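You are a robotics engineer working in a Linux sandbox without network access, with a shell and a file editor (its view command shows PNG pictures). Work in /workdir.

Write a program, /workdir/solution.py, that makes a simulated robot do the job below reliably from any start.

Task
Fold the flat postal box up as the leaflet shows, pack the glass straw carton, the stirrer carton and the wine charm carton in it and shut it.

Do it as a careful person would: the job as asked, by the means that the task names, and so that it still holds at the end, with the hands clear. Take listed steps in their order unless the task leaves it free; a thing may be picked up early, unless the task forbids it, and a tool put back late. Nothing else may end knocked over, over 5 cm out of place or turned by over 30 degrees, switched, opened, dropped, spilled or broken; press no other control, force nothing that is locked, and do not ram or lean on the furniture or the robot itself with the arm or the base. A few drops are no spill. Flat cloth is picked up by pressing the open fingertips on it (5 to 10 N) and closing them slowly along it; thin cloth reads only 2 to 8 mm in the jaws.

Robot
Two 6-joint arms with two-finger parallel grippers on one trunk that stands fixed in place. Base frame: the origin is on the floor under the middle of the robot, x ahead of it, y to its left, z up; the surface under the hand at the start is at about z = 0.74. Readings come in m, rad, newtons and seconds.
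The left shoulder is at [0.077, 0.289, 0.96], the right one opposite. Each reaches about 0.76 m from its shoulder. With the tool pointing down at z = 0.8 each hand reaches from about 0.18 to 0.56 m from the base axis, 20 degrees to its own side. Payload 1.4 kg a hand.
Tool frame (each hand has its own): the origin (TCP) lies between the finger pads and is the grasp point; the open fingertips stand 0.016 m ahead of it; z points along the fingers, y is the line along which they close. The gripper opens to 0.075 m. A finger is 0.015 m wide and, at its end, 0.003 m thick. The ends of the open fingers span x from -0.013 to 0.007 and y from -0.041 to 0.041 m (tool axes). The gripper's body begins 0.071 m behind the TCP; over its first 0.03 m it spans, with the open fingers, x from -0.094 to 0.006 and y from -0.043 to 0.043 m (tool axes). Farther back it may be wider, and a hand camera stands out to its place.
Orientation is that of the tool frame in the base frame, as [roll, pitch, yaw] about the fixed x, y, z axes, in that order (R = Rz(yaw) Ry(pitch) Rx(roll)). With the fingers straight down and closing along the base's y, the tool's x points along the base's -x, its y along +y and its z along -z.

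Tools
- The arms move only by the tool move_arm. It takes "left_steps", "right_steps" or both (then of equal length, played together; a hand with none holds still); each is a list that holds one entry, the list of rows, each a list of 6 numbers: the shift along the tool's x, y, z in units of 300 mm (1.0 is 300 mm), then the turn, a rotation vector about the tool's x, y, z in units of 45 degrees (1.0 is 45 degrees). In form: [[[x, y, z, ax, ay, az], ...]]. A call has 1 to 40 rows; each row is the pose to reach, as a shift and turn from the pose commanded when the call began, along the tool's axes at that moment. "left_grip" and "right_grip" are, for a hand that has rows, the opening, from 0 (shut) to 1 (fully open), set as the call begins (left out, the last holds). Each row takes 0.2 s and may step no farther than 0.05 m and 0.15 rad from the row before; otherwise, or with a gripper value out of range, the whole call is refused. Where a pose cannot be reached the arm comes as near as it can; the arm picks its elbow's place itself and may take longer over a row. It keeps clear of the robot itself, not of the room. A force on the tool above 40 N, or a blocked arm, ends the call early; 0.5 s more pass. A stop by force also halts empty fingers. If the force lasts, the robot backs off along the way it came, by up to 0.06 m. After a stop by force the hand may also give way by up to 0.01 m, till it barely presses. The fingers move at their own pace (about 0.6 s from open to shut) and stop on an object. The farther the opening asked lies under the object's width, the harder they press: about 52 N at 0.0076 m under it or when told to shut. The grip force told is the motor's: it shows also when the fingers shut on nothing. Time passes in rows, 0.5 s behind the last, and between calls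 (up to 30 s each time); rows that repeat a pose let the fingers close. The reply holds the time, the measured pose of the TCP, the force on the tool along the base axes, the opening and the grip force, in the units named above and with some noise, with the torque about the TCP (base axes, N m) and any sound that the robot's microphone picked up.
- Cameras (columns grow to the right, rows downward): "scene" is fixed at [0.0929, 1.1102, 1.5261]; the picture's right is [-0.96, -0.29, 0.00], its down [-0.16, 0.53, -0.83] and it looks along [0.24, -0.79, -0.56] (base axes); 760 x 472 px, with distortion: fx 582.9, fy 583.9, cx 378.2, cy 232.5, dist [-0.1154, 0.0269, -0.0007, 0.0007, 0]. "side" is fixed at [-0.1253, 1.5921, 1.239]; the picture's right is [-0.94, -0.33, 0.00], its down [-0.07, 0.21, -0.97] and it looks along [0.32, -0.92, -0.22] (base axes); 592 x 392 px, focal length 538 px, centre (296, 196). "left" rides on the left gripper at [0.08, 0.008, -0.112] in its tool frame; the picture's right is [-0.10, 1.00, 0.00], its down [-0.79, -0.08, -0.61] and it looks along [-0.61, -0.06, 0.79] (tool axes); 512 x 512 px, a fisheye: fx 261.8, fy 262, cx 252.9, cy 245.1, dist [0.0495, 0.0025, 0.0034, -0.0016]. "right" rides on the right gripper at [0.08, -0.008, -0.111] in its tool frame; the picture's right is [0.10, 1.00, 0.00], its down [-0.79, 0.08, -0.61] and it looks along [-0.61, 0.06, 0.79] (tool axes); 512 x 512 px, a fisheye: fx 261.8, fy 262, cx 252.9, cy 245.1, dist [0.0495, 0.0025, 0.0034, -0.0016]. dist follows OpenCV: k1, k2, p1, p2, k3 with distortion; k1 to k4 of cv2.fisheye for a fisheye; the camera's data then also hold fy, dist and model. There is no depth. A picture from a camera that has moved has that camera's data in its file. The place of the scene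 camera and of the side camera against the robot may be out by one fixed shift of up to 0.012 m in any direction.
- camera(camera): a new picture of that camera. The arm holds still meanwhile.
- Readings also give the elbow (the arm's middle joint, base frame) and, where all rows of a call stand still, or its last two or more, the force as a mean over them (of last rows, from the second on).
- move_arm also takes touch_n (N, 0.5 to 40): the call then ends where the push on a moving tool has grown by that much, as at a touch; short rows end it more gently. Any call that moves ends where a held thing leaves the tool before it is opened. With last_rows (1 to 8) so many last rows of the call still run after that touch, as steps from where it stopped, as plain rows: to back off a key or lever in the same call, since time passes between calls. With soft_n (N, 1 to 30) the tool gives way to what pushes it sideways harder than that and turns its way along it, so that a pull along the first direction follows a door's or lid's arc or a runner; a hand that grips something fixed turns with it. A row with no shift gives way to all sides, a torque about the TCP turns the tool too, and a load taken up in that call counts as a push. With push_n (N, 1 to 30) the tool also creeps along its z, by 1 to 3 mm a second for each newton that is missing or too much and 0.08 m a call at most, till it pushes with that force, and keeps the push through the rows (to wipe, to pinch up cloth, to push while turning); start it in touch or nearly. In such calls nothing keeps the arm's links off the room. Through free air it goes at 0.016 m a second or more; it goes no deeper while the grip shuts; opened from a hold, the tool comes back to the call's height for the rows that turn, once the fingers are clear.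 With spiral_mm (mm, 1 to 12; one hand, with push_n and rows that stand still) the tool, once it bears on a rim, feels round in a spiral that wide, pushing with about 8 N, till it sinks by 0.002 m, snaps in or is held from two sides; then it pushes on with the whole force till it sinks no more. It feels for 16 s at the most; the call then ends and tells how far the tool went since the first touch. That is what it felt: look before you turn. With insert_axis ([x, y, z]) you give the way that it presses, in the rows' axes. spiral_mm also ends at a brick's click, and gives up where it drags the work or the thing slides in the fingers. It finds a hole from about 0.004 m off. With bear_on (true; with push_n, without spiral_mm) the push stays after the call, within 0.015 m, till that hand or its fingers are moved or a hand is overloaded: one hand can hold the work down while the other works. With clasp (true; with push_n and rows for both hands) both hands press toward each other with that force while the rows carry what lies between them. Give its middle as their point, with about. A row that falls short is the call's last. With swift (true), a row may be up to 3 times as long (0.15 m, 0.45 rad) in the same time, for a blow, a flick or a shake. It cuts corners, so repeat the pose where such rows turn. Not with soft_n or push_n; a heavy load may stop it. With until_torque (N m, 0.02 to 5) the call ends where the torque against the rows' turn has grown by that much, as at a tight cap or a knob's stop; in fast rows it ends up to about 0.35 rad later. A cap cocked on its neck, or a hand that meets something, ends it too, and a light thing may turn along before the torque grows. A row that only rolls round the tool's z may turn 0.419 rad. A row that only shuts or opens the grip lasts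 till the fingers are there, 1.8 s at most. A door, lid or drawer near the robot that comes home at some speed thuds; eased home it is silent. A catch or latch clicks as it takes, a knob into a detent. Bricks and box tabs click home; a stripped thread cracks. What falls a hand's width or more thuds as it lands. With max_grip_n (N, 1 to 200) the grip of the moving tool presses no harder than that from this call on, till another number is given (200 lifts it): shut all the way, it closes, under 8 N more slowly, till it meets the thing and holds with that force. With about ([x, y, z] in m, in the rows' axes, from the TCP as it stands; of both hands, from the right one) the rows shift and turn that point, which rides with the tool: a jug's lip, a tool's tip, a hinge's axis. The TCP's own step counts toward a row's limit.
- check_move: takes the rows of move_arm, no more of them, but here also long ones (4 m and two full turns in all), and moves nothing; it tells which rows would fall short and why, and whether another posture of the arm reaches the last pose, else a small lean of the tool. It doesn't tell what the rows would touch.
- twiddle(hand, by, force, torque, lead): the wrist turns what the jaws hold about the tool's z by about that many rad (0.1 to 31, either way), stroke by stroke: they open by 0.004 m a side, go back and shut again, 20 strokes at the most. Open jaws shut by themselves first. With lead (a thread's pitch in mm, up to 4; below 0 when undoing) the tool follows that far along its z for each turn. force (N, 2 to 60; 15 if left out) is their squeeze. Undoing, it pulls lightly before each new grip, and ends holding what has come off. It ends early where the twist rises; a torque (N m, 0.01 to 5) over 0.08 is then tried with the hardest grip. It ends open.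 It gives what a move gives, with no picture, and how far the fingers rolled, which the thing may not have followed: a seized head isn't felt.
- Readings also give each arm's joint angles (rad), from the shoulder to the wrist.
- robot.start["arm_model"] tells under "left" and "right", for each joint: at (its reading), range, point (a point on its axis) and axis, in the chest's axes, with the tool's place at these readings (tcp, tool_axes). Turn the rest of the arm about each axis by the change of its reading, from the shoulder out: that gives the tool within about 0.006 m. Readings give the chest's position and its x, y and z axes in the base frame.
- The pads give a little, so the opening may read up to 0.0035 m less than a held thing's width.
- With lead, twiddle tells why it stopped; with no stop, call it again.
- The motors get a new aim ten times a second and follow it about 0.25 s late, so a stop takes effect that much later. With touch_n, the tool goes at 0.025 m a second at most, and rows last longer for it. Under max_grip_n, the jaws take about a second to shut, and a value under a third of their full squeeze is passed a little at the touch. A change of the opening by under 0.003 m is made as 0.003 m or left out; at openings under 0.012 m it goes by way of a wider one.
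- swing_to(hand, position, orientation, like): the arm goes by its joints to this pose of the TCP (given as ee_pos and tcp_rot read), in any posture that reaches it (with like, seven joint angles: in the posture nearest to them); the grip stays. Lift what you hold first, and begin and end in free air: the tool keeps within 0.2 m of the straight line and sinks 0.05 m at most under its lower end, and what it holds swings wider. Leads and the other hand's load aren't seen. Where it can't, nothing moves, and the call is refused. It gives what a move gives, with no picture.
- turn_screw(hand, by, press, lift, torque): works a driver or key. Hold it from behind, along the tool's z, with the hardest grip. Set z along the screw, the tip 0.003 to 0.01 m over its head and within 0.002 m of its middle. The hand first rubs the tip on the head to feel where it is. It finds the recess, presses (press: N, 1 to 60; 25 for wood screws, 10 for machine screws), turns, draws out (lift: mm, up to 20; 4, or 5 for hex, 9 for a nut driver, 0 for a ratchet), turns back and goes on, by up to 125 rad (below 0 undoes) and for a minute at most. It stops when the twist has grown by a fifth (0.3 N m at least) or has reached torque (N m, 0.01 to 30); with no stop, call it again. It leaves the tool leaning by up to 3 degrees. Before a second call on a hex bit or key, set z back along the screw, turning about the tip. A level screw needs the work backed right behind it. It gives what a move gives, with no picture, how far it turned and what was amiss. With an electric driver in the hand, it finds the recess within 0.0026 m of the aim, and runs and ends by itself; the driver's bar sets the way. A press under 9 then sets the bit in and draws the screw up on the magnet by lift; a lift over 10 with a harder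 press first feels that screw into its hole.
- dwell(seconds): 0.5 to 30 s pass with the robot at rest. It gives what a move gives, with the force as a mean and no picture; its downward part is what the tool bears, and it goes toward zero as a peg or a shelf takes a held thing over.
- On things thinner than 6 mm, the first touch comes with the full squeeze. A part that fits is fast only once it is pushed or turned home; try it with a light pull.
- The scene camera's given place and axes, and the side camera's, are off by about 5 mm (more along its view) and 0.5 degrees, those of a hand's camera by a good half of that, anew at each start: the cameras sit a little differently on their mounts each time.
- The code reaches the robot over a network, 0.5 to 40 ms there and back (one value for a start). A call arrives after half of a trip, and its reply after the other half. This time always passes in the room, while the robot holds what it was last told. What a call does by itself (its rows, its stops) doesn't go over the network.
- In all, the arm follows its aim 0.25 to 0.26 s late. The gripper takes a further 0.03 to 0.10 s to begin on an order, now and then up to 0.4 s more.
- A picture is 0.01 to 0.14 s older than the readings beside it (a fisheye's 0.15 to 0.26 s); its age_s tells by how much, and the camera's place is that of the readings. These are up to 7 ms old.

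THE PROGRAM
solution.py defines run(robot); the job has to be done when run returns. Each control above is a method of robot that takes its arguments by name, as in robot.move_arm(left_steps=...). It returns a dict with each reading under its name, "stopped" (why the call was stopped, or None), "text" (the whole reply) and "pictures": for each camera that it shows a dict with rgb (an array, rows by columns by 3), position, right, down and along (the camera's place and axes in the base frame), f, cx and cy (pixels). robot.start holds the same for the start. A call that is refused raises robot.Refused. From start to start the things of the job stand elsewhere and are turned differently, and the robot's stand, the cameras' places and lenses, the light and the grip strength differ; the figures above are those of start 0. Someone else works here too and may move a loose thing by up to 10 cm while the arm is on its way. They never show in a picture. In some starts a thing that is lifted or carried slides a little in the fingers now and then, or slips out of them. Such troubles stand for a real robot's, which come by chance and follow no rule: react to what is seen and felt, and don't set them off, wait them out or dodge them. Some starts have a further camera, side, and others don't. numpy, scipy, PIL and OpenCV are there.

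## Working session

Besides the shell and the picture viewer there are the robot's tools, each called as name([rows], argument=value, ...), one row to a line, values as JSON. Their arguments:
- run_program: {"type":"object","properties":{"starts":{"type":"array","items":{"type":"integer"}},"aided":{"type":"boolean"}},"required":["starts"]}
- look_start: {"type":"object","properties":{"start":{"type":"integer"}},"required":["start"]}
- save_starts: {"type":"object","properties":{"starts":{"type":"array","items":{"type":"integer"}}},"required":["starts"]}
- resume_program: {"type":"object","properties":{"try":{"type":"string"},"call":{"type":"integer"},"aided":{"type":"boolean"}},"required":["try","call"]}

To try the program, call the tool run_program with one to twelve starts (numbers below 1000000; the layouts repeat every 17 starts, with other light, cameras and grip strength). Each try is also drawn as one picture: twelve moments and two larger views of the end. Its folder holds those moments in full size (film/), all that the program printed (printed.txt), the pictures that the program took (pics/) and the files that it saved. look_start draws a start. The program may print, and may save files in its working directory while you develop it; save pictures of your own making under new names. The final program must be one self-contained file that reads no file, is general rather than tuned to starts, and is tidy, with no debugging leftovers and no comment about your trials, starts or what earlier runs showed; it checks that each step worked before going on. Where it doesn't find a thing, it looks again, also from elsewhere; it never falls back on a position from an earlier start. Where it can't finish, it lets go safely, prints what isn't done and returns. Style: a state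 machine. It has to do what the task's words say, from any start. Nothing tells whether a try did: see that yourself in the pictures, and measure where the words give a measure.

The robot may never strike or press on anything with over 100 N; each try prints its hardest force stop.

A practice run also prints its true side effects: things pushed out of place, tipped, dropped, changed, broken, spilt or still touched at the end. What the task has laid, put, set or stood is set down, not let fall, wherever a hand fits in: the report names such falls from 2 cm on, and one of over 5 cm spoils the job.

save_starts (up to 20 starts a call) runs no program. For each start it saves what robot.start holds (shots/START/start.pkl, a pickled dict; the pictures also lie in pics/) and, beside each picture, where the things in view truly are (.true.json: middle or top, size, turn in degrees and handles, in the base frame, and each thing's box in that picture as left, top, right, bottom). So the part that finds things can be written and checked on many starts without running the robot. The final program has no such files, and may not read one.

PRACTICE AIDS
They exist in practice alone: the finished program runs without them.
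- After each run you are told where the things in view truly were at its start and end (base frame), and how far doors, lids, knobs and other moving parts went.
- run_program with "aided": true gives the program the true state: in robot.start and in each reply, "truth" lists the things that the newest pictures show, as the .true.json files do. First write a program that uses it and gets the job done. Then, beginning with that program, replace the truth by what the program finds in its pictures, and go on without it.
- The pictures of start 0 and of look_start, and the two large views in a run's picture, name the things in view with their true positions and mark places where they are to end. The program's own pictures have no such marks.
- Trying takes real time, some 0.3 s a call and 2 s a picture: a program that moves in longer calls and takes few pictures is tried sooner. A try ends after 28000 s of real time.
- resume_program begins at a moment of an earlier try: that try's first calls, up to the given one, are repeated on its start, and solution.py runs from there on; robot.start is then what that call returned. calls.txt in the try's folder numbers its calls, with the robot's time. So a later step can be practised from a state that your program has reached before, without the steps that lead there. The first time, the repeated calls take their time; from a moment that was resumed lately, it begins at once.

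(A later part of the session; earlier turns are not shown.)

```bash
cd /workdir/src; cat h_job.py
```

```text
# ======================================================================== the job

UNDONE = {'survey': 'the blank was not found', 'fold_sides': 'the sides are not folded up',
          'fold_ears': 'the ears are not folded in', 'fold_front': 'the front wall is not rolled over the ears',
          'latch_front': 'its tabs are not home', 'fold_wings': "the lid's wings are not folded",
          'fold_back': 'the back wall is not raised', 'fold_flap': "the lid's flap is not folded",
          'pack': 'the cartons are not all packed', 'shut': 'the lid is not shut', 'check_lid': 'the lid is not shut',
          'reopen': 'the lid is not shut', 'finish': 'the hands are not clear'}
LATCHED = {**dict.fromkeys(SIDES + EARS[:2], 90), 'front': 90, 'top': 87, 'inner': 93}
SPRUNG, AJAR, SHUT = (dict(zip(('back', 'lid', 'flap'), row)) for row in ((44, 46, 80), (86, 78, 94), (88, 93, 87)))
LIFTED = 17.5       # from this angle on, a fingertip gets under the edge of a side or a wing


class Job:
    """The state machine. Each state checks what is seen, does one step if need be, and names the next state."""

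    def __init__(self, robot):
        self.scene = Scene(robot.start)
        self.hands = Hands(robot, self.scene)
        self.eyes = Eyes(self.hands, self.scene)
        self.tracker, self.tries, self.troubles = self.scene.tracker, Counter(), Counter()
        self.stage, self.last_step, self.handled, self.lid_went_down = self.survey, None, (), False

    @property
    def angles(self):
        return self.scene.angles

    # ---- the states

    def survey(self):
        self.eyes.survey()
        return self.fold_sides

    def fold_sides(self):
        waiting = [name for name in SIDES if self.angles[name] < 84]
        if not waiting:
            return self.fold_ears
        name = max(waiting, key=self.ease) if len(waiting) > 1 else waiting[0]
        step = self.lift_edge if self.too_low(name) else self.sweep
        step(name)
        return self.fold_sides

    def fold_ears(self):
        for name in EARS:
            if self.angles[name] < 88:
                self.bend(name, partial(ear_bending, name))
                return self.fold_ears
        return self.fold_front

    def fold_front(self):
        if self.angles['front'] > 80 and self.angles['top'] + self.angles['inner'] > 165:
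            return self.latch_front
        if self.angles['front'] < 9:
            self.bend('front', front_tipping)
        else:
            self.roll_front()
        return self.fold_front

    def latch_front(self):
        if self.last_step != 'seating the front wall':
            self.seat_front()
        elif self.hands.heard.count('click') >= 2:
            self.tracker.fix(LATCHED)
            return self.fold_wings
        elif self.tries['clamping the front wall'] >= 3:
            print('The front wall stands, but its two tabs were not both heard to click home.')
            return self.fold_wings
        else:
            self.clamp_front()
        return self.fold_front

    def fold_wings(self):
        for name in WINGS:
            if self.angles[name] < 90:
                step = self.lift_edge if self.too_low(name) else self.sweep
                step(name)
                return self.fold_wings
        return self.fold_back

    def fold_back(self):
        if self.angles['back'] > 25:
            return self.fold_flap
        self.raise_back()
        return self.fold_back

    def fold_flap(self):
        if self.angles['flap'] > 75:
            return self.pack
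        self.bend('flap', flap_bending)
        return self.fold_flap

    def pack(self):
        for carton in self.scene.cartons:
            if carton.berth is None:
                self.pack_carton(carton)
                return self.pack
        return self.shut

    def shut(self):
        self.shut_lid()
        return self.check_lid

    def check_lid(self):
        """The lid is shut if it was felt to go all the way down and is seen to stay there."""
        self.tracker.assume(SPRUNG)
        if self.eyes.sees_into_box():
            self.review(SPRUNG)
            return self.reopen
        self.tracker.assume(AJAR)
        self.review(SHUT if self.lid_went_down else {})
        return self.finish if self.lid_went_down and self.angles['back'] + self.angles['lid'] > 173 else self.shut

    def reopen(self):
        """Straighten the lid, and lay those cartons anew that are long enough to be in the flap's way."""
        if self.angles['lid'] > 35:
            self.raise_back()
            return self.reopen
        for carton in self.scene.others(None):
            if carton.size[0] > 0.1:
                carton.berth = None
        return self.fold_flap

    def finish(self):
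        for hand in SIDE:
            self.hands.park(hand)

    def recover(self):
        """Let go, get clear and see anew what the last step has done."""
        self.get_clear()
        if self.stage not in (self.survey, self.check_lid):
            angles = {**self.angles, 'top': self.angles['top'] + self.angles['inner']}
            self.tracker.expect({name: angles[name] for name in self.handled})
            if self.tracker.lost:
                self.eyes.find_box()
            self.eyes.inspect()
        self.handled = ()
        return self.stage

    def give_up(self):
        undone = list(UNDONE)[list(UNDONE).index(self.stage.__name__):]
        with suppress(Trouble):
            self.get_clear()
            self.finish()
            undone.remove('finish')
        if undone:
            print('Not done:', '; '.join(dict.fromkeys(UNDONE[name] for name in undone)) + '.')

    def run(self):
        state = self.survey
        while state:
            if state.__name__ in UNDONE:
                self.stage = state
            try:
                state = state()
            except Trouble as trouble:
                print(f'In state {state.__name__}: {trouble}.')
                self.troubles[self.stage.__name__] += 1
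                hopeless = isinstance(trouble, Hopeless) or self.troubles[self.stage.__name__] > 10
                state = self.give_up if hopeless else self.recover

    # ---- what all steps share

    def count(self, what, most):
        self.tries[what] += 1
        if self.tries[what] > most:
            raise Hopeless(f'{what} did not work')

    def too_low(self, name):
        """Whether a panel's edge has to be lifted further before a finger gets under it."""
        if self.last_step == f'folding {name}':
            return self.angles[name] < LIFTED + 9
        return self.angles[name] < LIFTED - 0.8 * max(self.tries[f'lifting {name}'] - 3, 0)

    def begin(self, what, most, make_step, handled):
        """Plan a step and take up its stances; returns the plan, the working hand and its path."""
        self.count(what, most)
        plan = self.prepare(make_step)
        hand, path = self.engage(plan)
        self.last_step, self.handled = what, handled
        return plan, hand, path

    def get_clear(self):
        """Set down what is carried, let go of the card and draw the hands back from it."""
        scene, hands = self.scene, self.hands
        for hand, arm in scene.arms.items():
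            if scene.carried and arm.grip == 0 and abs(arm.opening - scene.carried.carton.size[1]) < 0.006:
                self.put_back(hand)
            to_card = panel_gaps(gripper_balls(arm.tool, arm.opening), scene.panels).min()
            if to_card < 0.03 or arm.point[2] < TABLE + 0.05:
                way = way_of(arm.tool)
                hands.move({hand: [way.shifted(UP * 0.002)]})
                if arm.opening > arm.grip + 0.001 or arm.opening > 0.03:
                    hands.grip(hand, min(arm.opening + 0.022, WIDE))
                hands.move({hand: [way.withdrawn(0.03), way.withdrawn(0.04).shifted(UP * 0.05)]}, step=0.015)
        if scene.carried:
            scene.carried.carton.pose, scene.carried = None, None

    def prepare(self, make_step):
        """Plan a step; slide the box to a better place first if it cannot be done well where the box lies."""
        for slides_left in (3, 2, 1, 0):
            step = make_step(self.angles)
            plan = step.plan(self.scene.box, self.scene.room)
            worth = plan.score - 4 * effort(step.home, place_of(self.scene.box)) if plan else -np.inf
            if worth > 0.7 or not slides_left or not self.relocate(step, worth + 0.4):
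                break
        if not plan:
            raise Trouble('the arms do not reach the box')
        return plan

    def relocate(self, step, least):
        """Bring the box toward a place where the step is worth at least so much; returns whether there is a way to."""
        grips = self.handles()
        if not grips and self.stage != self.fold_sides:
            return False
        places = better_place(step, Ground(self.scene, turning=bool(grips)), least)
        choices = grips or Choices(floor_holds([((0.05, 0), 0)], 10, {}, self.angles), self.angles)
        slide = None if places is None else best_slide(choices, places, self.scene)
        if slide:
            self.count('sliding the box', 30)
            move = self.slide if grips else self.drag
            move(*slide)
        return bool(slide)

    def hover(self, stance):
        """Go to the first stop of a stance and look from there; returns its path for what was seen."""
        first = next(iter(stance.path(self.scene).values()))[0]
        self.hands.travel(stance.hand, first.way, first.opening)
        self.eyes.confirm(stance.hand)
        return stance.path(self.scene)

    def engage(self, plan):
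        """Set the holding hand on the box, if there is one, and bring the working one over its work."""
        if plan.holder:
            self.hands.park(plan.worker.hand)
            self.hands.press(plan.holder.hand, self.hover(plan.holder)['hold'][0].way)
        else:
            self.hands.park(OTHER[plan.worker.hand])
        return plan.worker.hand, self.hover(plan.worker)

    def release(self, plan, expected):
        """Take the holding hand off, and see to what angles the panels have sprung back."""
        if plan.holder:
            self.hands.lift(plan.holder.hand)
        self.review(expected)

    def review(self, expected):
        self.handled = ()
        self.tracker.expect(expected)
        self.eyes.inspect()

    def take(self, hand, path, force=200):
        self.hands.move({hand: ways_of(path['near'])}, step=0.012)
        self.hands.grip(hand, 0, force)
        if not 0.0008 < self.hands[hand].opening < 0.005:
            raise Trouble('the jaws missed the card')

    def let_go(self, hand, path):
        self.hands.move({hand: ways_of(path['ease'])}, step=0.012)
        self.hands.grip(hand, path['ease'][0].opening)
        self.hands.move({hand: ways_of(path['leave'])}, step=0.015)

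    # ---- the steps

    def handles(self):
        """The grips by which the box can be slid from where it lies, or None."""
        names = [name for name in SIDES if self.angles[name] > LIFTED - 3]
        grips = names and handle_grips(names, self.angles)
        return grips if grips and grips.best(self.scene.box, self.scene.room) > -np.inf else None

    def ease(self, name):
        """How well a side can be lifted and folded where the blank lies, and how far it has come."""
        steps = edge_lifting(name, self.angles), sweeping(name, {**self.angles, name: max(self.angles[name], 20)})
        plans = [step.plan(self.scene.box, self.scene.room) for step in steps]
        progress = min(self.angles[name], 20) / 20 - self.tries[f'folding {name}']
        return sum(plan.score if plan else -1 for plan in plans) + progress

    def drag(self, stance, places):
        """Take the blank along by the friction of the fingertips on its floor."""
        hand, path = self.engage(Plan(0, stance, None))
        way, start = path['hold'][0].way, place_of(self.scene.box)
        shifts = (places - start) * [1, 1, 0]
        self.hands.press(hand, way)
        try:
            self.hands.move({hand: [way.adjusted(shift, 4 * unit(shifts[-1])) for shift in shifts[1:]]}, step=0.008)
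        finally:
            self.tracker.put(start + (self.hands[hand].point - way.point) * [1, 1, 0])
        self.hands.lift(hand)
        self.review({})

    def slide(self, stance, places):
        """Take the box along by a side."""
        hand, path = self.engage(Plan(0, stance, None))
        self.take(hand, path)
        name, grip = stance.option.detail, path['work'][-1].way.shifted().within(inverse(self.scene.box))
        ways, self.handled = [grip.within(box) for box in on_table(places)], [name]
        try:
            self.hands.move({hand: [way.shifted(UP * 0.003) for way in ways] + ways[-1:]}, step=0.015, turn=0.08)
        finally:
            self.tracker.put(place_of(self.hands[hand].tool @ inverse(grip.tool)))
        self.let_go(hand, stance.path(self.scene))
        self.review({name: path['leave'][0].angles[name]})

    def lift_edge(self, name):
        plan, hand, _ = self.begin(f'lifting {name}', 14, partial(edge_lifting, name), [name])
        hands, lift, rest = self.hands, plan.worker.option.detail, max(self.angles[name], 0)

        def way(*arguments, **more):
            return lift.way(inside, *arguments, **more).within(self.scene.box)

        inside = lift.inside(0.069, rest)
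        above = [way(-2.4, WIDE).shifted(UP * height) for height in (0.012, 0.005, 0.001)]
        hands.move({hand: above + [way(-2.4, WIDE, 2, -1), way(-2.4, WIDE, 14, -2)]})
        hands.grip(hand, 0, 5)
        if hands[hand].opening > 0.05:
            inside = lift.inside(hands[hand].opening, rest)
            for count, (angle, roll, opening, up) in enumerate(lift.rows(inside, rest)):
                pull = np.interp(angle, [25, 50], [6, 1.8])
                hands.move({hand: [way(roll, opening, 24 * plan.worker.share, up, pull)]}, {hand: 0},
                           max_grip_n=11 + 0.4 * (count % 2))
                if hands[hand].opening < opening - 0.012:
                    hands.grip(hand, 0.9 * WIDE)
                    break
            else:
                hands.wait(3)
        else:
            angle, roll = rest, -2.4
            hands.move({hand: [way(roll, WIDE)]})
        hands.move({hand: [way(roll, WIDE, 3)]}, {hand: WIDE}, max_grip_n=200)
        hands.move({hand: [way(roll, WIDE), way(roll / 2, WIDE).shifted(UP * 0.06)]})
        self.release(plan, {name: max(rest_after(angle), rest)})

    def sweep(self, name):
        plan, hand, path = self.begin(f'folding {name}', 5, partial(sweeping, name), with_children(name))
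        hands, expected = self.hands, {part: self.angles[part] for part in with_children(name)}
        hands.move({hand: ways_of(path['near'], path['work'][:1])}, step=0.008)
        if not hands.push_round(hand, path['work'], name):
            hands.lift(hand)
        else:
            if path['bear']:
                self.bear_down(hand, name, ways_of(path['bear']))
            else:
                hands.wait(6)
            free_at = 90 if name in SIDES else 80
            back = [stop.way.shifted() for stop in path['work'][-2::-1] if stop.angles[name] > free_at]
            hands.move({hand: back + [back[-1].shifted(UP * 0.06)]})
            expected = {**dict.fromkeys(expected, -37), name: 91 if name in SIDES else 96}
        self.release(plan, expected)

    def bear_down(self, hand, name, ways):
        """Keep a side folded over for a while, with the force that keeps the fingertip on the last way."""
        crease, outward, _, _ = hinge(name, {})

        def angle(point):
            lever = apply(inverse(self.scene.box), point) - crease
            return azimuth([lever @ outward, lever[2]]) % 360

        share, end = 0.9, self.hands.time + 11
        self.hands.move({hand: ways[:1]}, step=0.008)
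        while self.hands.time < end:
            self.hands.move({hand: [ways[-1].pushing(ways[-1].force * share)]})
            share = np.clip(share + 0.04 * (angle(ways[-1].point) + 3 - angle(self.hands[hand].point)), 0.3, 1.25)

    def bend(self, name, make_step):
        plan, hand, path = self.begin(f'bending {name}', 6, make_step, [name])
        self.take(hand, path)
        self.hands.move({hand: ways_of(path['work'])}, step=0.012, turn=0.08)
        self.hands.wait(8)
        self.let_go(hand, path)
        self.release(plan, {name: path['leave'][0].angles[name]})

    def roll_front(self):
        plan, hand, path = self.begin('rolling the front wall', 4, rolling, ['front', 'top'])
        hands = self.hands
        hands.heard = ''
        for stop in path['near'] + path['work']:
            hands.move({hand: [stop.way]}, {hand: stop.opening}, step=0.008)
        hands.follow(hand, path['roll'], lambda stop: (0 if stop.way.torque.any() else 0.025, 0.008, 0.025), 0.005)
        last, box = path['roll'][-1].way.within(inverse(self.scene.box)), self.scene.box

        def astride(opening):
            at = TIP - Y * np.sign(last.axes[0, 1]) * opening / 2
            return Way([-0.0781, last.point[1], 0.007], last.axes, -UP * 3, at).within(box)

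        hands.move({hand: [astride(0.04)]}, step=0.005)
        hands.lift(plan.holder.hand, 0.02)
        hands.park(plan.holder.hand)
        for opening in (0.03, 0.02, 0.012):
            hands.move({hand: [astride(opening)]}, {hand: opening}, step=0.005)
        self.tracker.put(place_of(box) + box[:3, 0] * 0.005)
        self.squeeze_front(hand)

    def clamp_front(self):
        _, hand, path = self.begin('clamping the front wall', 5, clamping, ['front', 'top'])
        self.hands.move({hand: ways_of(path['near'], path['work'])}, step=0.012)
        self.squeeze_front(hand)

    def squeeze_front(self, hand):
        """Squeeze the inner wall's tabs over their slots, then stroke the wall down in a light grip till they click."""
        hands, arm = self.hands, self.hands[hand]
        for _ in range(4):
            hands.grip(hand, 0, 32)
            all_layers = 0.006 < arm.opening < 0.013
            hands.grip(hand, 0.0135)
            way = Way([*arm.point[:2], TABLE + 0.013], arm.way.axes, at=arm.way.at)
            hands.move({hand: [way]})
            hands.grip(hand, 0, 12)
            hands.move({hand: [way.pushing(-UP * 18)]})
            hands.move({hand: [way.shifted(arm.point - way.point)]})
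            if hands.heard.count('click') >= 2 or not all_layers:
                break
        hands.grip(hand, 0.05)
        hands.lift(hand, 0.085)
        self.see_front(all_layers)

    def seat_front(self):
        _, hand, path = self.begin('seating the front wall', 8, seating, ['front'])
        self.hands.press(hand, path['hold'][0].way)
        self.hands.wait(2)
        self.hands.lift(hand)
        self.see_front(True)

    def see_front(self, rolled):
        """See how the front wall stands; `rolled` tells that the inner wall should be hanging behind it."""
        if rolled:
            self.tracker.assume({'top': 86, 'inner': 94, 'ear_lf': 90, 'ear_rf': 90}, 1)
            self.review({'front': 90})
        if not rolled or self.angles['front'] < 80:
            self.review({'front': 50, 'top': 90, 'ear_lf': 95, 'ear_rf': 95})

    def raise_back(self):
        plan, hand, path = self.begin('raising the back wall', 5, back_raising, ['back', 'lid'])
        self.take(hand, path, 12)
        if self.hands.push_round(hand, path['work'], 'back', step=0.015, keep=0.8, most=4):
            self.hands.wait(6)
        self.let_go(hand, path)
        self.release(plan, {'back': max(self.angles['back'], 33), 'lid': path['leave'][0].angles['lid']})

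    def carton_grips(self, carton):
        """The hand that takes a carton best, and its grips with their merits."""
        choices, best = picking(carton, self.scene), (-np.inf, None, [])
        for hand in SIDE if choices else ():
            fits = choices.fits(hand, self.scene.box, self.scene.room, 30)
            scores = rating(fits.merits, fits.rooms) - 1.5
            if scores.max(initial=-np.inf) > best[0]:
                grips = [choices.options[number].detail for number in fits.numbers]
                best = scores.max(), hand, list(zip(grips, scores))
        return best[1:]

    def pack_carton(self, carton):
        """Take a carton to its slot. One that has fallen into the box stays there if it cannot be taken."""
        scene, hands, what = self.scene, self.hands, f'packing the {carton.name}'
        self.count(what, 8)
        if carton.pose is None:
            self.eyes.find_carton(carton)
        hand, grips = self.carton_grips(carton)
        if scene.in_box(carton) and (not grips or self.tries[what] > 4):
            carton.berth = inverse(scene.box) @ carton.pose
            return
        if not grips:
            carton.pose = None
            raise Trouble(f'no hand reaches the {carton.name}')
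        plan = self.prepare(partial(placing, hand, carton, grips, scene.bed(carton)))
        grip, opening = plan.worker.option.detail
        self.pick(hand, carton, grip, opening)
        hands.travel(hand, plan.worker.path(scene)['hover'][0].way)
        self.eyes.confirm(hand)
        goal = plan.worker.path(scene)['work'][-1].way.tool @ inverse(grip.tool)
        self.set_down(hand, goal, scene.box[:3, :3] @ PAST_EARS)
        carton.berth = inverse(scene.box) @ carton.pose
        self.eyes.check_packed()

    def pick(self, hand, carton, grip, opening):
        hands = self.hands
        hands.park(OTHER[hand])
        hands.travel(hand, grip.within(carton.pose).shifted(UP * 0.08), opening)
        self.eyes.confirm_carton(hand, carton, self.tries[f'packing the {carton.name}'] < 4)
        way = grip.within(carton.pose)
        hands.move({hand: [way.shifted(UP * 0.03), way.shifted(UP * 0.012)]})
        hands.move({hand: [way]}, step=0.004)
        if hands[hand].point[2] > way.point[2] + 0.009:
            carton.pose = None
            raise Trouble(f'the fingers have not come down beside the {carton.name}')
        hands.grip(hand, 0, 20)
        if abs(hands[hand].opening - carton.size[1]) > 0.005:
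            carton.pose = None
            raise Trouble(f'the jaws missed the {carton.name}')
        self.scene.pick_up(carton, grip)
        hands.move({hand: [way.shifted(UP * 0.01), way.shifted(UP * 0.08)]}, step=0.015)

    def set_down(self, hand, goal, aside=NOTHING):
        """Lower the carried carton to that pose till it rests, and let it go."""
        scene, hands, carton = self.scene, self.hands, self.scene.carried.carton
        for phase in ('near', 'work'):
            scene.see_grip(*self.eyes.views(hand))
            stops = lowering_stops(scene.carried.grip.within(goal), aside, 0, {})
            stops = [stop for stop in stops if stop.phase == phase]
            hands.follow(hand, stops, lambda stop: (0.011, 0.011, 0.004))
            if hands[hand].point[2] > stops[-1].way.point[2] + 0.012:
                raise Trouble(f'the {carton.name} has caught on something')
        way = hands[hand].way
        hands.move({hand: [way.pushing(-UP * 3)]})
        carton.pose, scene.carried = goal, None
        hands.grip(hand, carton.size[1] + 0.005)
        hands.move({hand: [way.shifted(UP * 0.03), way.shifted(UP * 0.08)]}, step=0.012)

    def put_back(self, hand):
        carton, grip, _ = self.scene.carried
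        self.hands.move({hand: [way_of(self.hands[hand].tool).shifted(UP * 0.04)]})
        self.hands.travel(hand, grip.within(carton.pose).shifted(UP * 0.08))
        self.set_down(hand, carton.pose)
        self.scene.note_cartons()

    def shut_lid(self):
        """Push the lid down. If something stops it, prod the flap inward, so that the lid springs open again."""
        def lead(*shifts):
            hands.move({guide: [on_rim.shifted(self.scene.box[:3, :3] @ [x, 0, z]) for x, z in shifts]}, step=0.01)

        hands = self.hands
        for hand in SIDE:
            hands.grip(hand, max(hands[hand].grip, 0.022))
        plan, hand, path = self.begin('shutting the lid', 4, shutting, SHUT)
        self.stage, self.lid_went_down = self.check_lid, False
        guide, on_rim, last = plan.holder.hand, hands[plan.holder.hand].way, path['alone'][-1].way
        hands.move({hand: ways_of(path['near'], path['work'][:1])}, step=0.008)
        hands.follow(hand, path['work'][1:], lambda stop: (0.012, 0.01, 0.012), 0.01)
        hands.follow(hand, path['tuck'], lambda stop: (0.012, 0.01, 0.025))
        lead((0, 0), (0, 0.004), (-0.02, 0.01), (-0.06, 0.04))
        hands.follow(hand, path['alone'], lambda stop: (0.012, 0.01, 0.025))
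        hands.move({hand: [last.pushing(-UP * 9)]})
        hands.wait(5)
        self.lid_went_down = hands[hand].point[2] < last.point[2] - 0.002
        hands.lift(hand, 0.1)
        if not self.lid_went_down:
            self.tracker.assume(SPRUNG)
            hands.park(hand)
            lead((-0.02, 0.012), (0.02, 0.012), (0.035, 0.08), (-0.02, 0.09))


def run(robot):
    Job(robot).run()
```

```bash
cd /workdir/src; cat f_planner.py; cat d_room.py
```

```text
# ======================================================================== the planner
# A step offers each hand many options, as stops in the box's frame. The planner picks those that
# the arms reach and that leave the most room, and finds a better place for the box if there are none.

Stop = namedtuple('Stop', 'phase way opening angles')
Option = namedtuple('Option', 'merit touch stops detail', defaults=[None])
Fits = namedtuple('Fits', 'numbers merits rooms shares balls')
Plan = namedtuple('Plan', 'score worker holder')
LEAST_ROOM, AMPLE_ROOM = 0.003, 0.02
MOST_GIVE = 0.105       # an arm whose command lies much farther ahead than this counts as blocked
EDGE_MARGIN = 0.03      # pressing on card nearer to the table's edge than this could tip the box off
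THINGS = 'things'


def rating(merits, rooms):
    return np.where(rooms > LEAST_ROOM, merits + np.minimum(rooms / AMPLE_ROOM, 1), -np.inf)


class Stance:
    """An option that a hand has taken up; `share` is the part of the forces that the arm is strong enough for."""

    def __init__(self, hand, option, share):
        self.hand, self.option, self.share = hand, option, share

    def path(self, scene):
        """The stops by their phase, for the box as it is now."""
        path = defaultdict(list)
        for stop in self.option.stops(scene.angles):
            way = stop.way.adjusted(NOTHING, stop.way.force * (self.share - 1)).within(scene.box)
            path[stop.phase].append(stop._replace(way=way))
        return path


def ways_of(*phases):
    return [stop.way for stops in phases for stop in stops]


class Choices:
    """The options of one hand in which its gripper clears the box, as arrays over option and stop.

    They are of no use where the arm is too weak for `least_share` of their forces.
    """

    def __init__(self, options, angles, least_share=0):
        paths = [list(option.stops(angles)) for option in options]

        def table(value):
            return np.array([[value(stop) for stop in path] for path in paths])

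        tools, openings = table(lambda stop: stop.way.tool), table(lambda stop: stop.opening)
        poses, wrenches = table(lambda stop: panel_poses(stop.angles)), table(lambda stop: stop.way.wrench)
        balls = gripper_balls(tools, openings)
        gaps = np.array([panel_gaps(*pair).min(0) for pair in zip(np.float32(balls), np.float32(poses))])
        gaps -= GRIPPER[:, 3]
        touched = np.array([[name in option.touch for name in PANELS] for option in options])
        gaps[..., :FINGERS] += np.where(touched, 1, 0.004)[..., None]
        rooms = np.minimum(gaps.min((1, 2)), (balls[..., 2] - GRIPPER[:, 3])[..., FINGERS:].min((1, 2)))
        kept = np.flatnonzero(rooms > LEAST_ROOM)
        self.options = [options[number] for number in kept]
        self.merits, self.rooms = np.array([option.merit for option in self.options]), rooms[kept]
        self.tools, self.openings, self.poses, self.wrenches = tools[kept], openings[kept], poses[kept], wrenches[kept]
        self.together = np.array([stop.phase not in ('above', 'alone') for stop in paths[0]])
        self.among_things, self.least_share = THINGS in options[0].touch, least_share

    def hopes(self, hand, boxes):
        """For poses of the box, a rating that no option passes there."""
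        stops = np.unique(np.linspace(0, self.together.sum() - 1, 4).astype(int))
        tools = self.tools[:, self.together][:, stops]
        margins = np.array([solve_arm(hand, box @ tools)[1].min(1) for box in boxes])
        return rating(self.merits, np.minimum(self.rooms, 0.1 * margins)).max(1, initial=-np.inf)

    def fits(self, hand, box, room, most):
        """The best options with the box at that pose, the very best first."""
        joints, margins = solve_arm(hand, box @ self.tools)
        numbers = np.flatnonzero(0.1 * margins.min(1) > LEAST_ROOM)
        joints, wrenches = joints[numbers], self.wrenches[numbers] @ np.kron(np.eye(2), box[:3, :3].T)
        jacobians = jacobian(hand, joints)
        gives = (jacobians @ wrenches[..., None])[..., 0] / STIFFNESS
        shares = MOST_GIVE / norm(gives[..., None, :] @ jacobians[..., :3]).max((1, 2), initial=MOST_GIVE)
        merits = np.where(shares > self.least_share, self.merits[numbers] + 2 * (shares - 1), -np.inf)
        loaded = joints + gives * shares[:, None, None]
        rooms = np.minimum(self.rooms[numbers], 0.1 * np.minimum(margins[numbers], limit_margin(loaded)).min(1))
        best = np.argsort(-rating(merits, rooms))[:most]
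        numbers, joints, loaded, pressing = numbers[best], joints[best], loaded[best], wrenches[best, :, 2:3] < -1

        balls = arm_balls(hand, joints, self.openings[numbers])
        links = slice(len(GRIPPER), len(GRIPPER) + 3)
        around = room.gaps(balls) - RADII
        around[..., :FINGERS] += 1 if self.among_things else 0.004
        tips = balls[..., :4, :]
        footing = np.where(pressing & (tips[..., 2] < TABLE + 0.012), room.behind_edge(tips) - EDGE_MARGIN, 1)
        to_panels = panel_gaps(balls[..., links, :], box @ self.poses[numbers]).min(2) - RADII[links]
        over_table = (balls[..., 2] - RADII - TABLE)[..., FINGERS:]
        hardest = norm(self.wrenches[..., :3]).sum(0).argmax()
        pushing = arm_balls(hand, loaded[:, [hardest]], self.openings[numbers][:, [hardest]])
        to_body = BARE_ROOM.gaps(pushing) - RADII + LEAST_ROOM
        all_gaps = around, footing, to_panels, over_table, to_body
        rooms = np.min([rooms[best]] + [gaps.min((1, 2)) for gaps in all_gaps], 0)

        balls = np.concatenate([balls[:, self.together], pushing], 1)
        ratings = rating(merits[best], rooms)
        order = np.argsort(-ratings)[:np.isfinite(ratings).sum()]
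        return Fits(numbers[order], merits[best][order], rooms[order], shares[best][order], balls[order])

    def best(self, box, room):
        """The best rating that either hand gets with the box at that pose."""
        fits = [self.fits(hand, box, room, 20) for hand in SIDE]
        return max(rating(fit.merits, fit.rooms).max(initial=-np.inf) for fit in fits)

    def stance(self, hand, fits, index):
        return Stance(hand, self.options[fits.numbers[index]], fits.shares[index])


class Step:
    """The choices of the working hand and of the one that holds the box, and the place that suits them best."""

    def __init__(self, work, hold=None, home=None, hands=tuple(SIDE), in_line=0):
        self.work, self.hold, self.home, self.hands, self.in_line = work, hold, home, hands, in_line

    def hopes(self, boxes):
        return np.max([self.work.hopes(hand, boxes) + (self.hold.hopes(OTHER[hand], boxes) if self.hold else 1)
                       for hand in self.hands], 0)

    def plan(self, box, room, least=-np.inf):
        """The best plan that scores more than `least`, or None."""
        best = None
        for hand in self.hands:
            workers = self.work.fits(hand, box, room, 40)
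            if len(workers.numbers):
                plans = self.pairs(hand, workers, box, room, least) if self.hold else self.alone(hand, workers)
                for plan in plans:
                    if plan.score > least:
                        best, least = plan, plan.score
        return best

    def alone(self, hand, workers):
        yield Plan(rating(workers.merits, workers.rooms)[0] + 1, self.work.stance(hand, workers, 0), None)

    def pairs(self, hand, workers, box, room, least):
        """Ever better plans in which the other hand holds the box, clear of the working one."""
        holders = self.hold.fits(OTHER[hand], box, room, 300)
        hopes, sideways = rating(holders.merits, holders.rooms), self.hold.tools[holders.numbers, 1, 1, 3]
        for index, score in enumerate(rating(workers.merits, workers.rooms)):
            offsets = self.in_line * np.abs(sideways - self.work.tools[workers.numbers[index], -1, 1, 3])
            for first in range(0, len(hopes), 20):
                if score + hopes[first] <= least:
                    break
                part = slice(first, first + 20)
                spare = apart(holders.balls[part], workers.balls[index]).min(1) - 0.02
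                scores = score + rating(holders.merits[part], np.minimum(holders.rooms[part], spare)) - offsets[part]
                if scores.max() > least:
                    least = scores.max()
                    yield Plan(least, self.work.stance(hand, workers, index),
                               self.hold.stance(OTHER[hand], holders, first + scores.argmax()))


def places_between(start, goals, count=25):
    change = goals - start
    change[..., 2] = wrap(change[..., 2])
    return start + change[..., None, :] * np.linspace(0, 1, count)[:, None]


class Ground:
    """The places to which the box can be slid, with or without turning it."""

    def __init__(self, scene, turning):
        self.room, self.outline, self.here = scene.room, outline_points(scene.angles), place_of(scene.box)
        self.turning, self.margin = turning, min(0.02, self.clearance(self.here) - 0.003)

    def clearance(self, places):
        boxes = on_table(places)
        floor = apply(boxes, np.c_[PANELS['floor'].outline, np.zeros(4)])
        return np.minimum(self.room.gaps(apply(boxes, self.outline)).min(-1), self.room.behind_edge(floor).min(-1))

    def stations(self, home):
        """Free places round `home`, the nearest first."""
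        turns = np.arange(-180, 180, 12) if self.turning else [self.here[2] - home[2]]
        places = np.array(list(product(np.arange(-8, 9) * 0.025, np.arange(-14, 9) * 0.025, turns))) + home
        places = places[self.clearance(places) > 0.02]
        return places[np.argsort(effort(home, places))]

    def path_to(self, goal):
        """Places on a free way to the goal, straight or round one corner; None if there is no such way."""
        corners = np.vstack([(self.here + places_between(self.here, goal)[-1]) / 2, self.stations(goal)])
        corners = corners[np.argsort(effort(self.here, corners) + effort(goal, corners), kind='stable')]
        for some in np.array_split(corners[:3000], 30):
            paths = np.hstack([places_between(self.here, some, 15), places_between(goal, some, 15)[:, -2::-1]])
            free = self.clearance(paths).min(1) > self.margin
            if free.any():
                return paths[free.argmax()]
        return None


def better_place(step, ground, least):
    """The way to a place where the step scores more than `least`, after a charge for being far from its home."""
    places, best = ground.stations(step.home), None
    for some in np.array_split(places[:1500], 10):
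        if not len(some):
            break
        charges = 4 * effort(step.home, some)
        hopes = step.hopes(on_table(some)) - charges
        for index in np.argsort(hopes)[::-1][:8]:
            plan = hopes[index] > least and step.plan(on_table(some[index]), ground.room, least + charges[index])
            path = ground.path_to(some[index]) if plan else None
            if path is not None:
                best, least = path, plan.score - charges[index] + 0.05
        if best is not None and least > 1 - charges.max():
            break
    return best


def best_slide(choices, places, scene):
    """The grip in which one hand takes the box farthest along the places, and the places that it gets to."""
    slides = []
    for hand in SIDE:
        fits = choices.fits(hand, scene.box, scene.room, 20)
        for index, number in enumerate(fits.numbers):
            joints, margins = solve_arm(hand, on_table(places)[:, None] @ choices.tools[number])
            gaps = (scene.room.gaps(arm_balls(hand, joints, choices.openings[number])) - RADII).min(-1)
            rooms = np.minimum.accumulate(np.minimum(0.1 * margins, gaps).min(1))
            count = np.count_nonzero(rooms > 2 * LEAST_ROOM)
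            if count > 2:
                score = 6 * count / len(places) + rating(fits.merits[index], min(fits.rooms[index], rooms[count - 1]))
                slides.append((score, choices.stance(hand, fits, index), places[:count]))
    return max(slides, key=lambda slide: slide[0])[1:] if slides else None




# ======================================================================== what stands round the box

CELL, CORNER = 0.01, np.array([-0.1, -0.8, TABLE])
CELLS = CORNER + (np.moveaxis(np.indices((110, 170, 32)), 0, -1) + 0.5) * CELL
COLUMNS, LEVELS = CELLS[:, :, 0], CELLS[0, 0, :, 2] - TABLE
BODY = (CELLS[..., 0] < 0.18) & (np.abs(CELLS[..., 1]) < 0.53) & (np.abs(CELLS[..., 2] - 0.862) < 0.055)
BODY |= np.minimum(*(norm(CELLS - shoulder) for shoulder in SHOULDER.values())) < 0.065
TALLEST = np.where(COLUMNS[..., 0] > 0.58, 0.25, 0.05)      # only the leaflet, at the back, stands upright


class Room:
    """How far each place over the table is from the robot's body and from the things on the table."""

    def __init__(self, heights, edge):
        """`heights` tells how high each column is filled; the table's near edge is x = edge[0] * y + edge[1]."""
        self.heights, self.edge = heights, edge
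        self.distances = (ndimage.distance_transform_edt((LEVELS > heights[..., None]) & ~BODY) - 0.5) * CELL

    @classmethod
    def carved(cls, views):
        """The room that is left when all is cut away through which some view shows the table or the flat blank."""
        levels, heights = np.r_[0, LEVELS[2::2]], np.full(COLUMNS.shape[:2], np.inf)
        points = np.float32(COLUMNS[:, :, None] * [1, 1, 0] + np.multiply.outer(TABLE + levels, UP))
        for view in views:
            free = view.shows(view.table, view.project(points))
            heights = np.minimum(heights, np.where(free, levels, np.inf).min(-1))
        bare, (x, y, _) = heights == 0, np.moveaxis(COLUMNS, -1, 0)
        rows = np.flatnonzero(bare.any(0) & (np.abs(y[0] - 0.1) < 0.5))
        if len(rows) < 20:
            raise Trouble('too little of the table is to be seen')
        edge = siegelslopes(x[bare.argmax(0)[rows], 0] - CELL, y[0, rows])[:2]
        heights = np.minimum(heights, TALLEST) * (x > np.polyval(edge, y))
        return cls(ndimage.grey_opening(heights, 4), edge)

    def with_tray(self, middle):
        """The pictures do not show how low the tray is, but the cartons that lie on it do."""
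        on_tray = norm(COLUMNS[..., :2] - middle[:2]) < 0.17
        return Room(np.where(on_tray, np.minimum(self.heights, 0.027), self.heights), self.edge)

    def with_cartons(self, cartons):
        heights = self.heights
        for carton in cartons:
            under = (np.abs(apply(inverse(carton.pose), COLUMNS)) < carton.size / 2 + 0.005)[..., :2].all(-1)
            heights = np.maximum(heights, under * (carton.size[2] + 0.007))
        return Room(heights, self.edge)

    def gaps(self, points):
        index = np.clip(((points - CORNER) / CELL).astype(int), 0, np.array(self.distances.shape) - 1)
        overhead = np.maximum(points[..., 2] - TABLE - LEVELS[-1], 0)
        return self.distances[index[..., 0], index[..., 1], index[..., 2]] + overhead

    def behind_edge(self, points):
        return points[..., 0] - np.polyval(self.edge, points[..., 1])


BARE_ROOM = Room(np.zeros(COLUMNS.shape[:2]), (0, 0))
```

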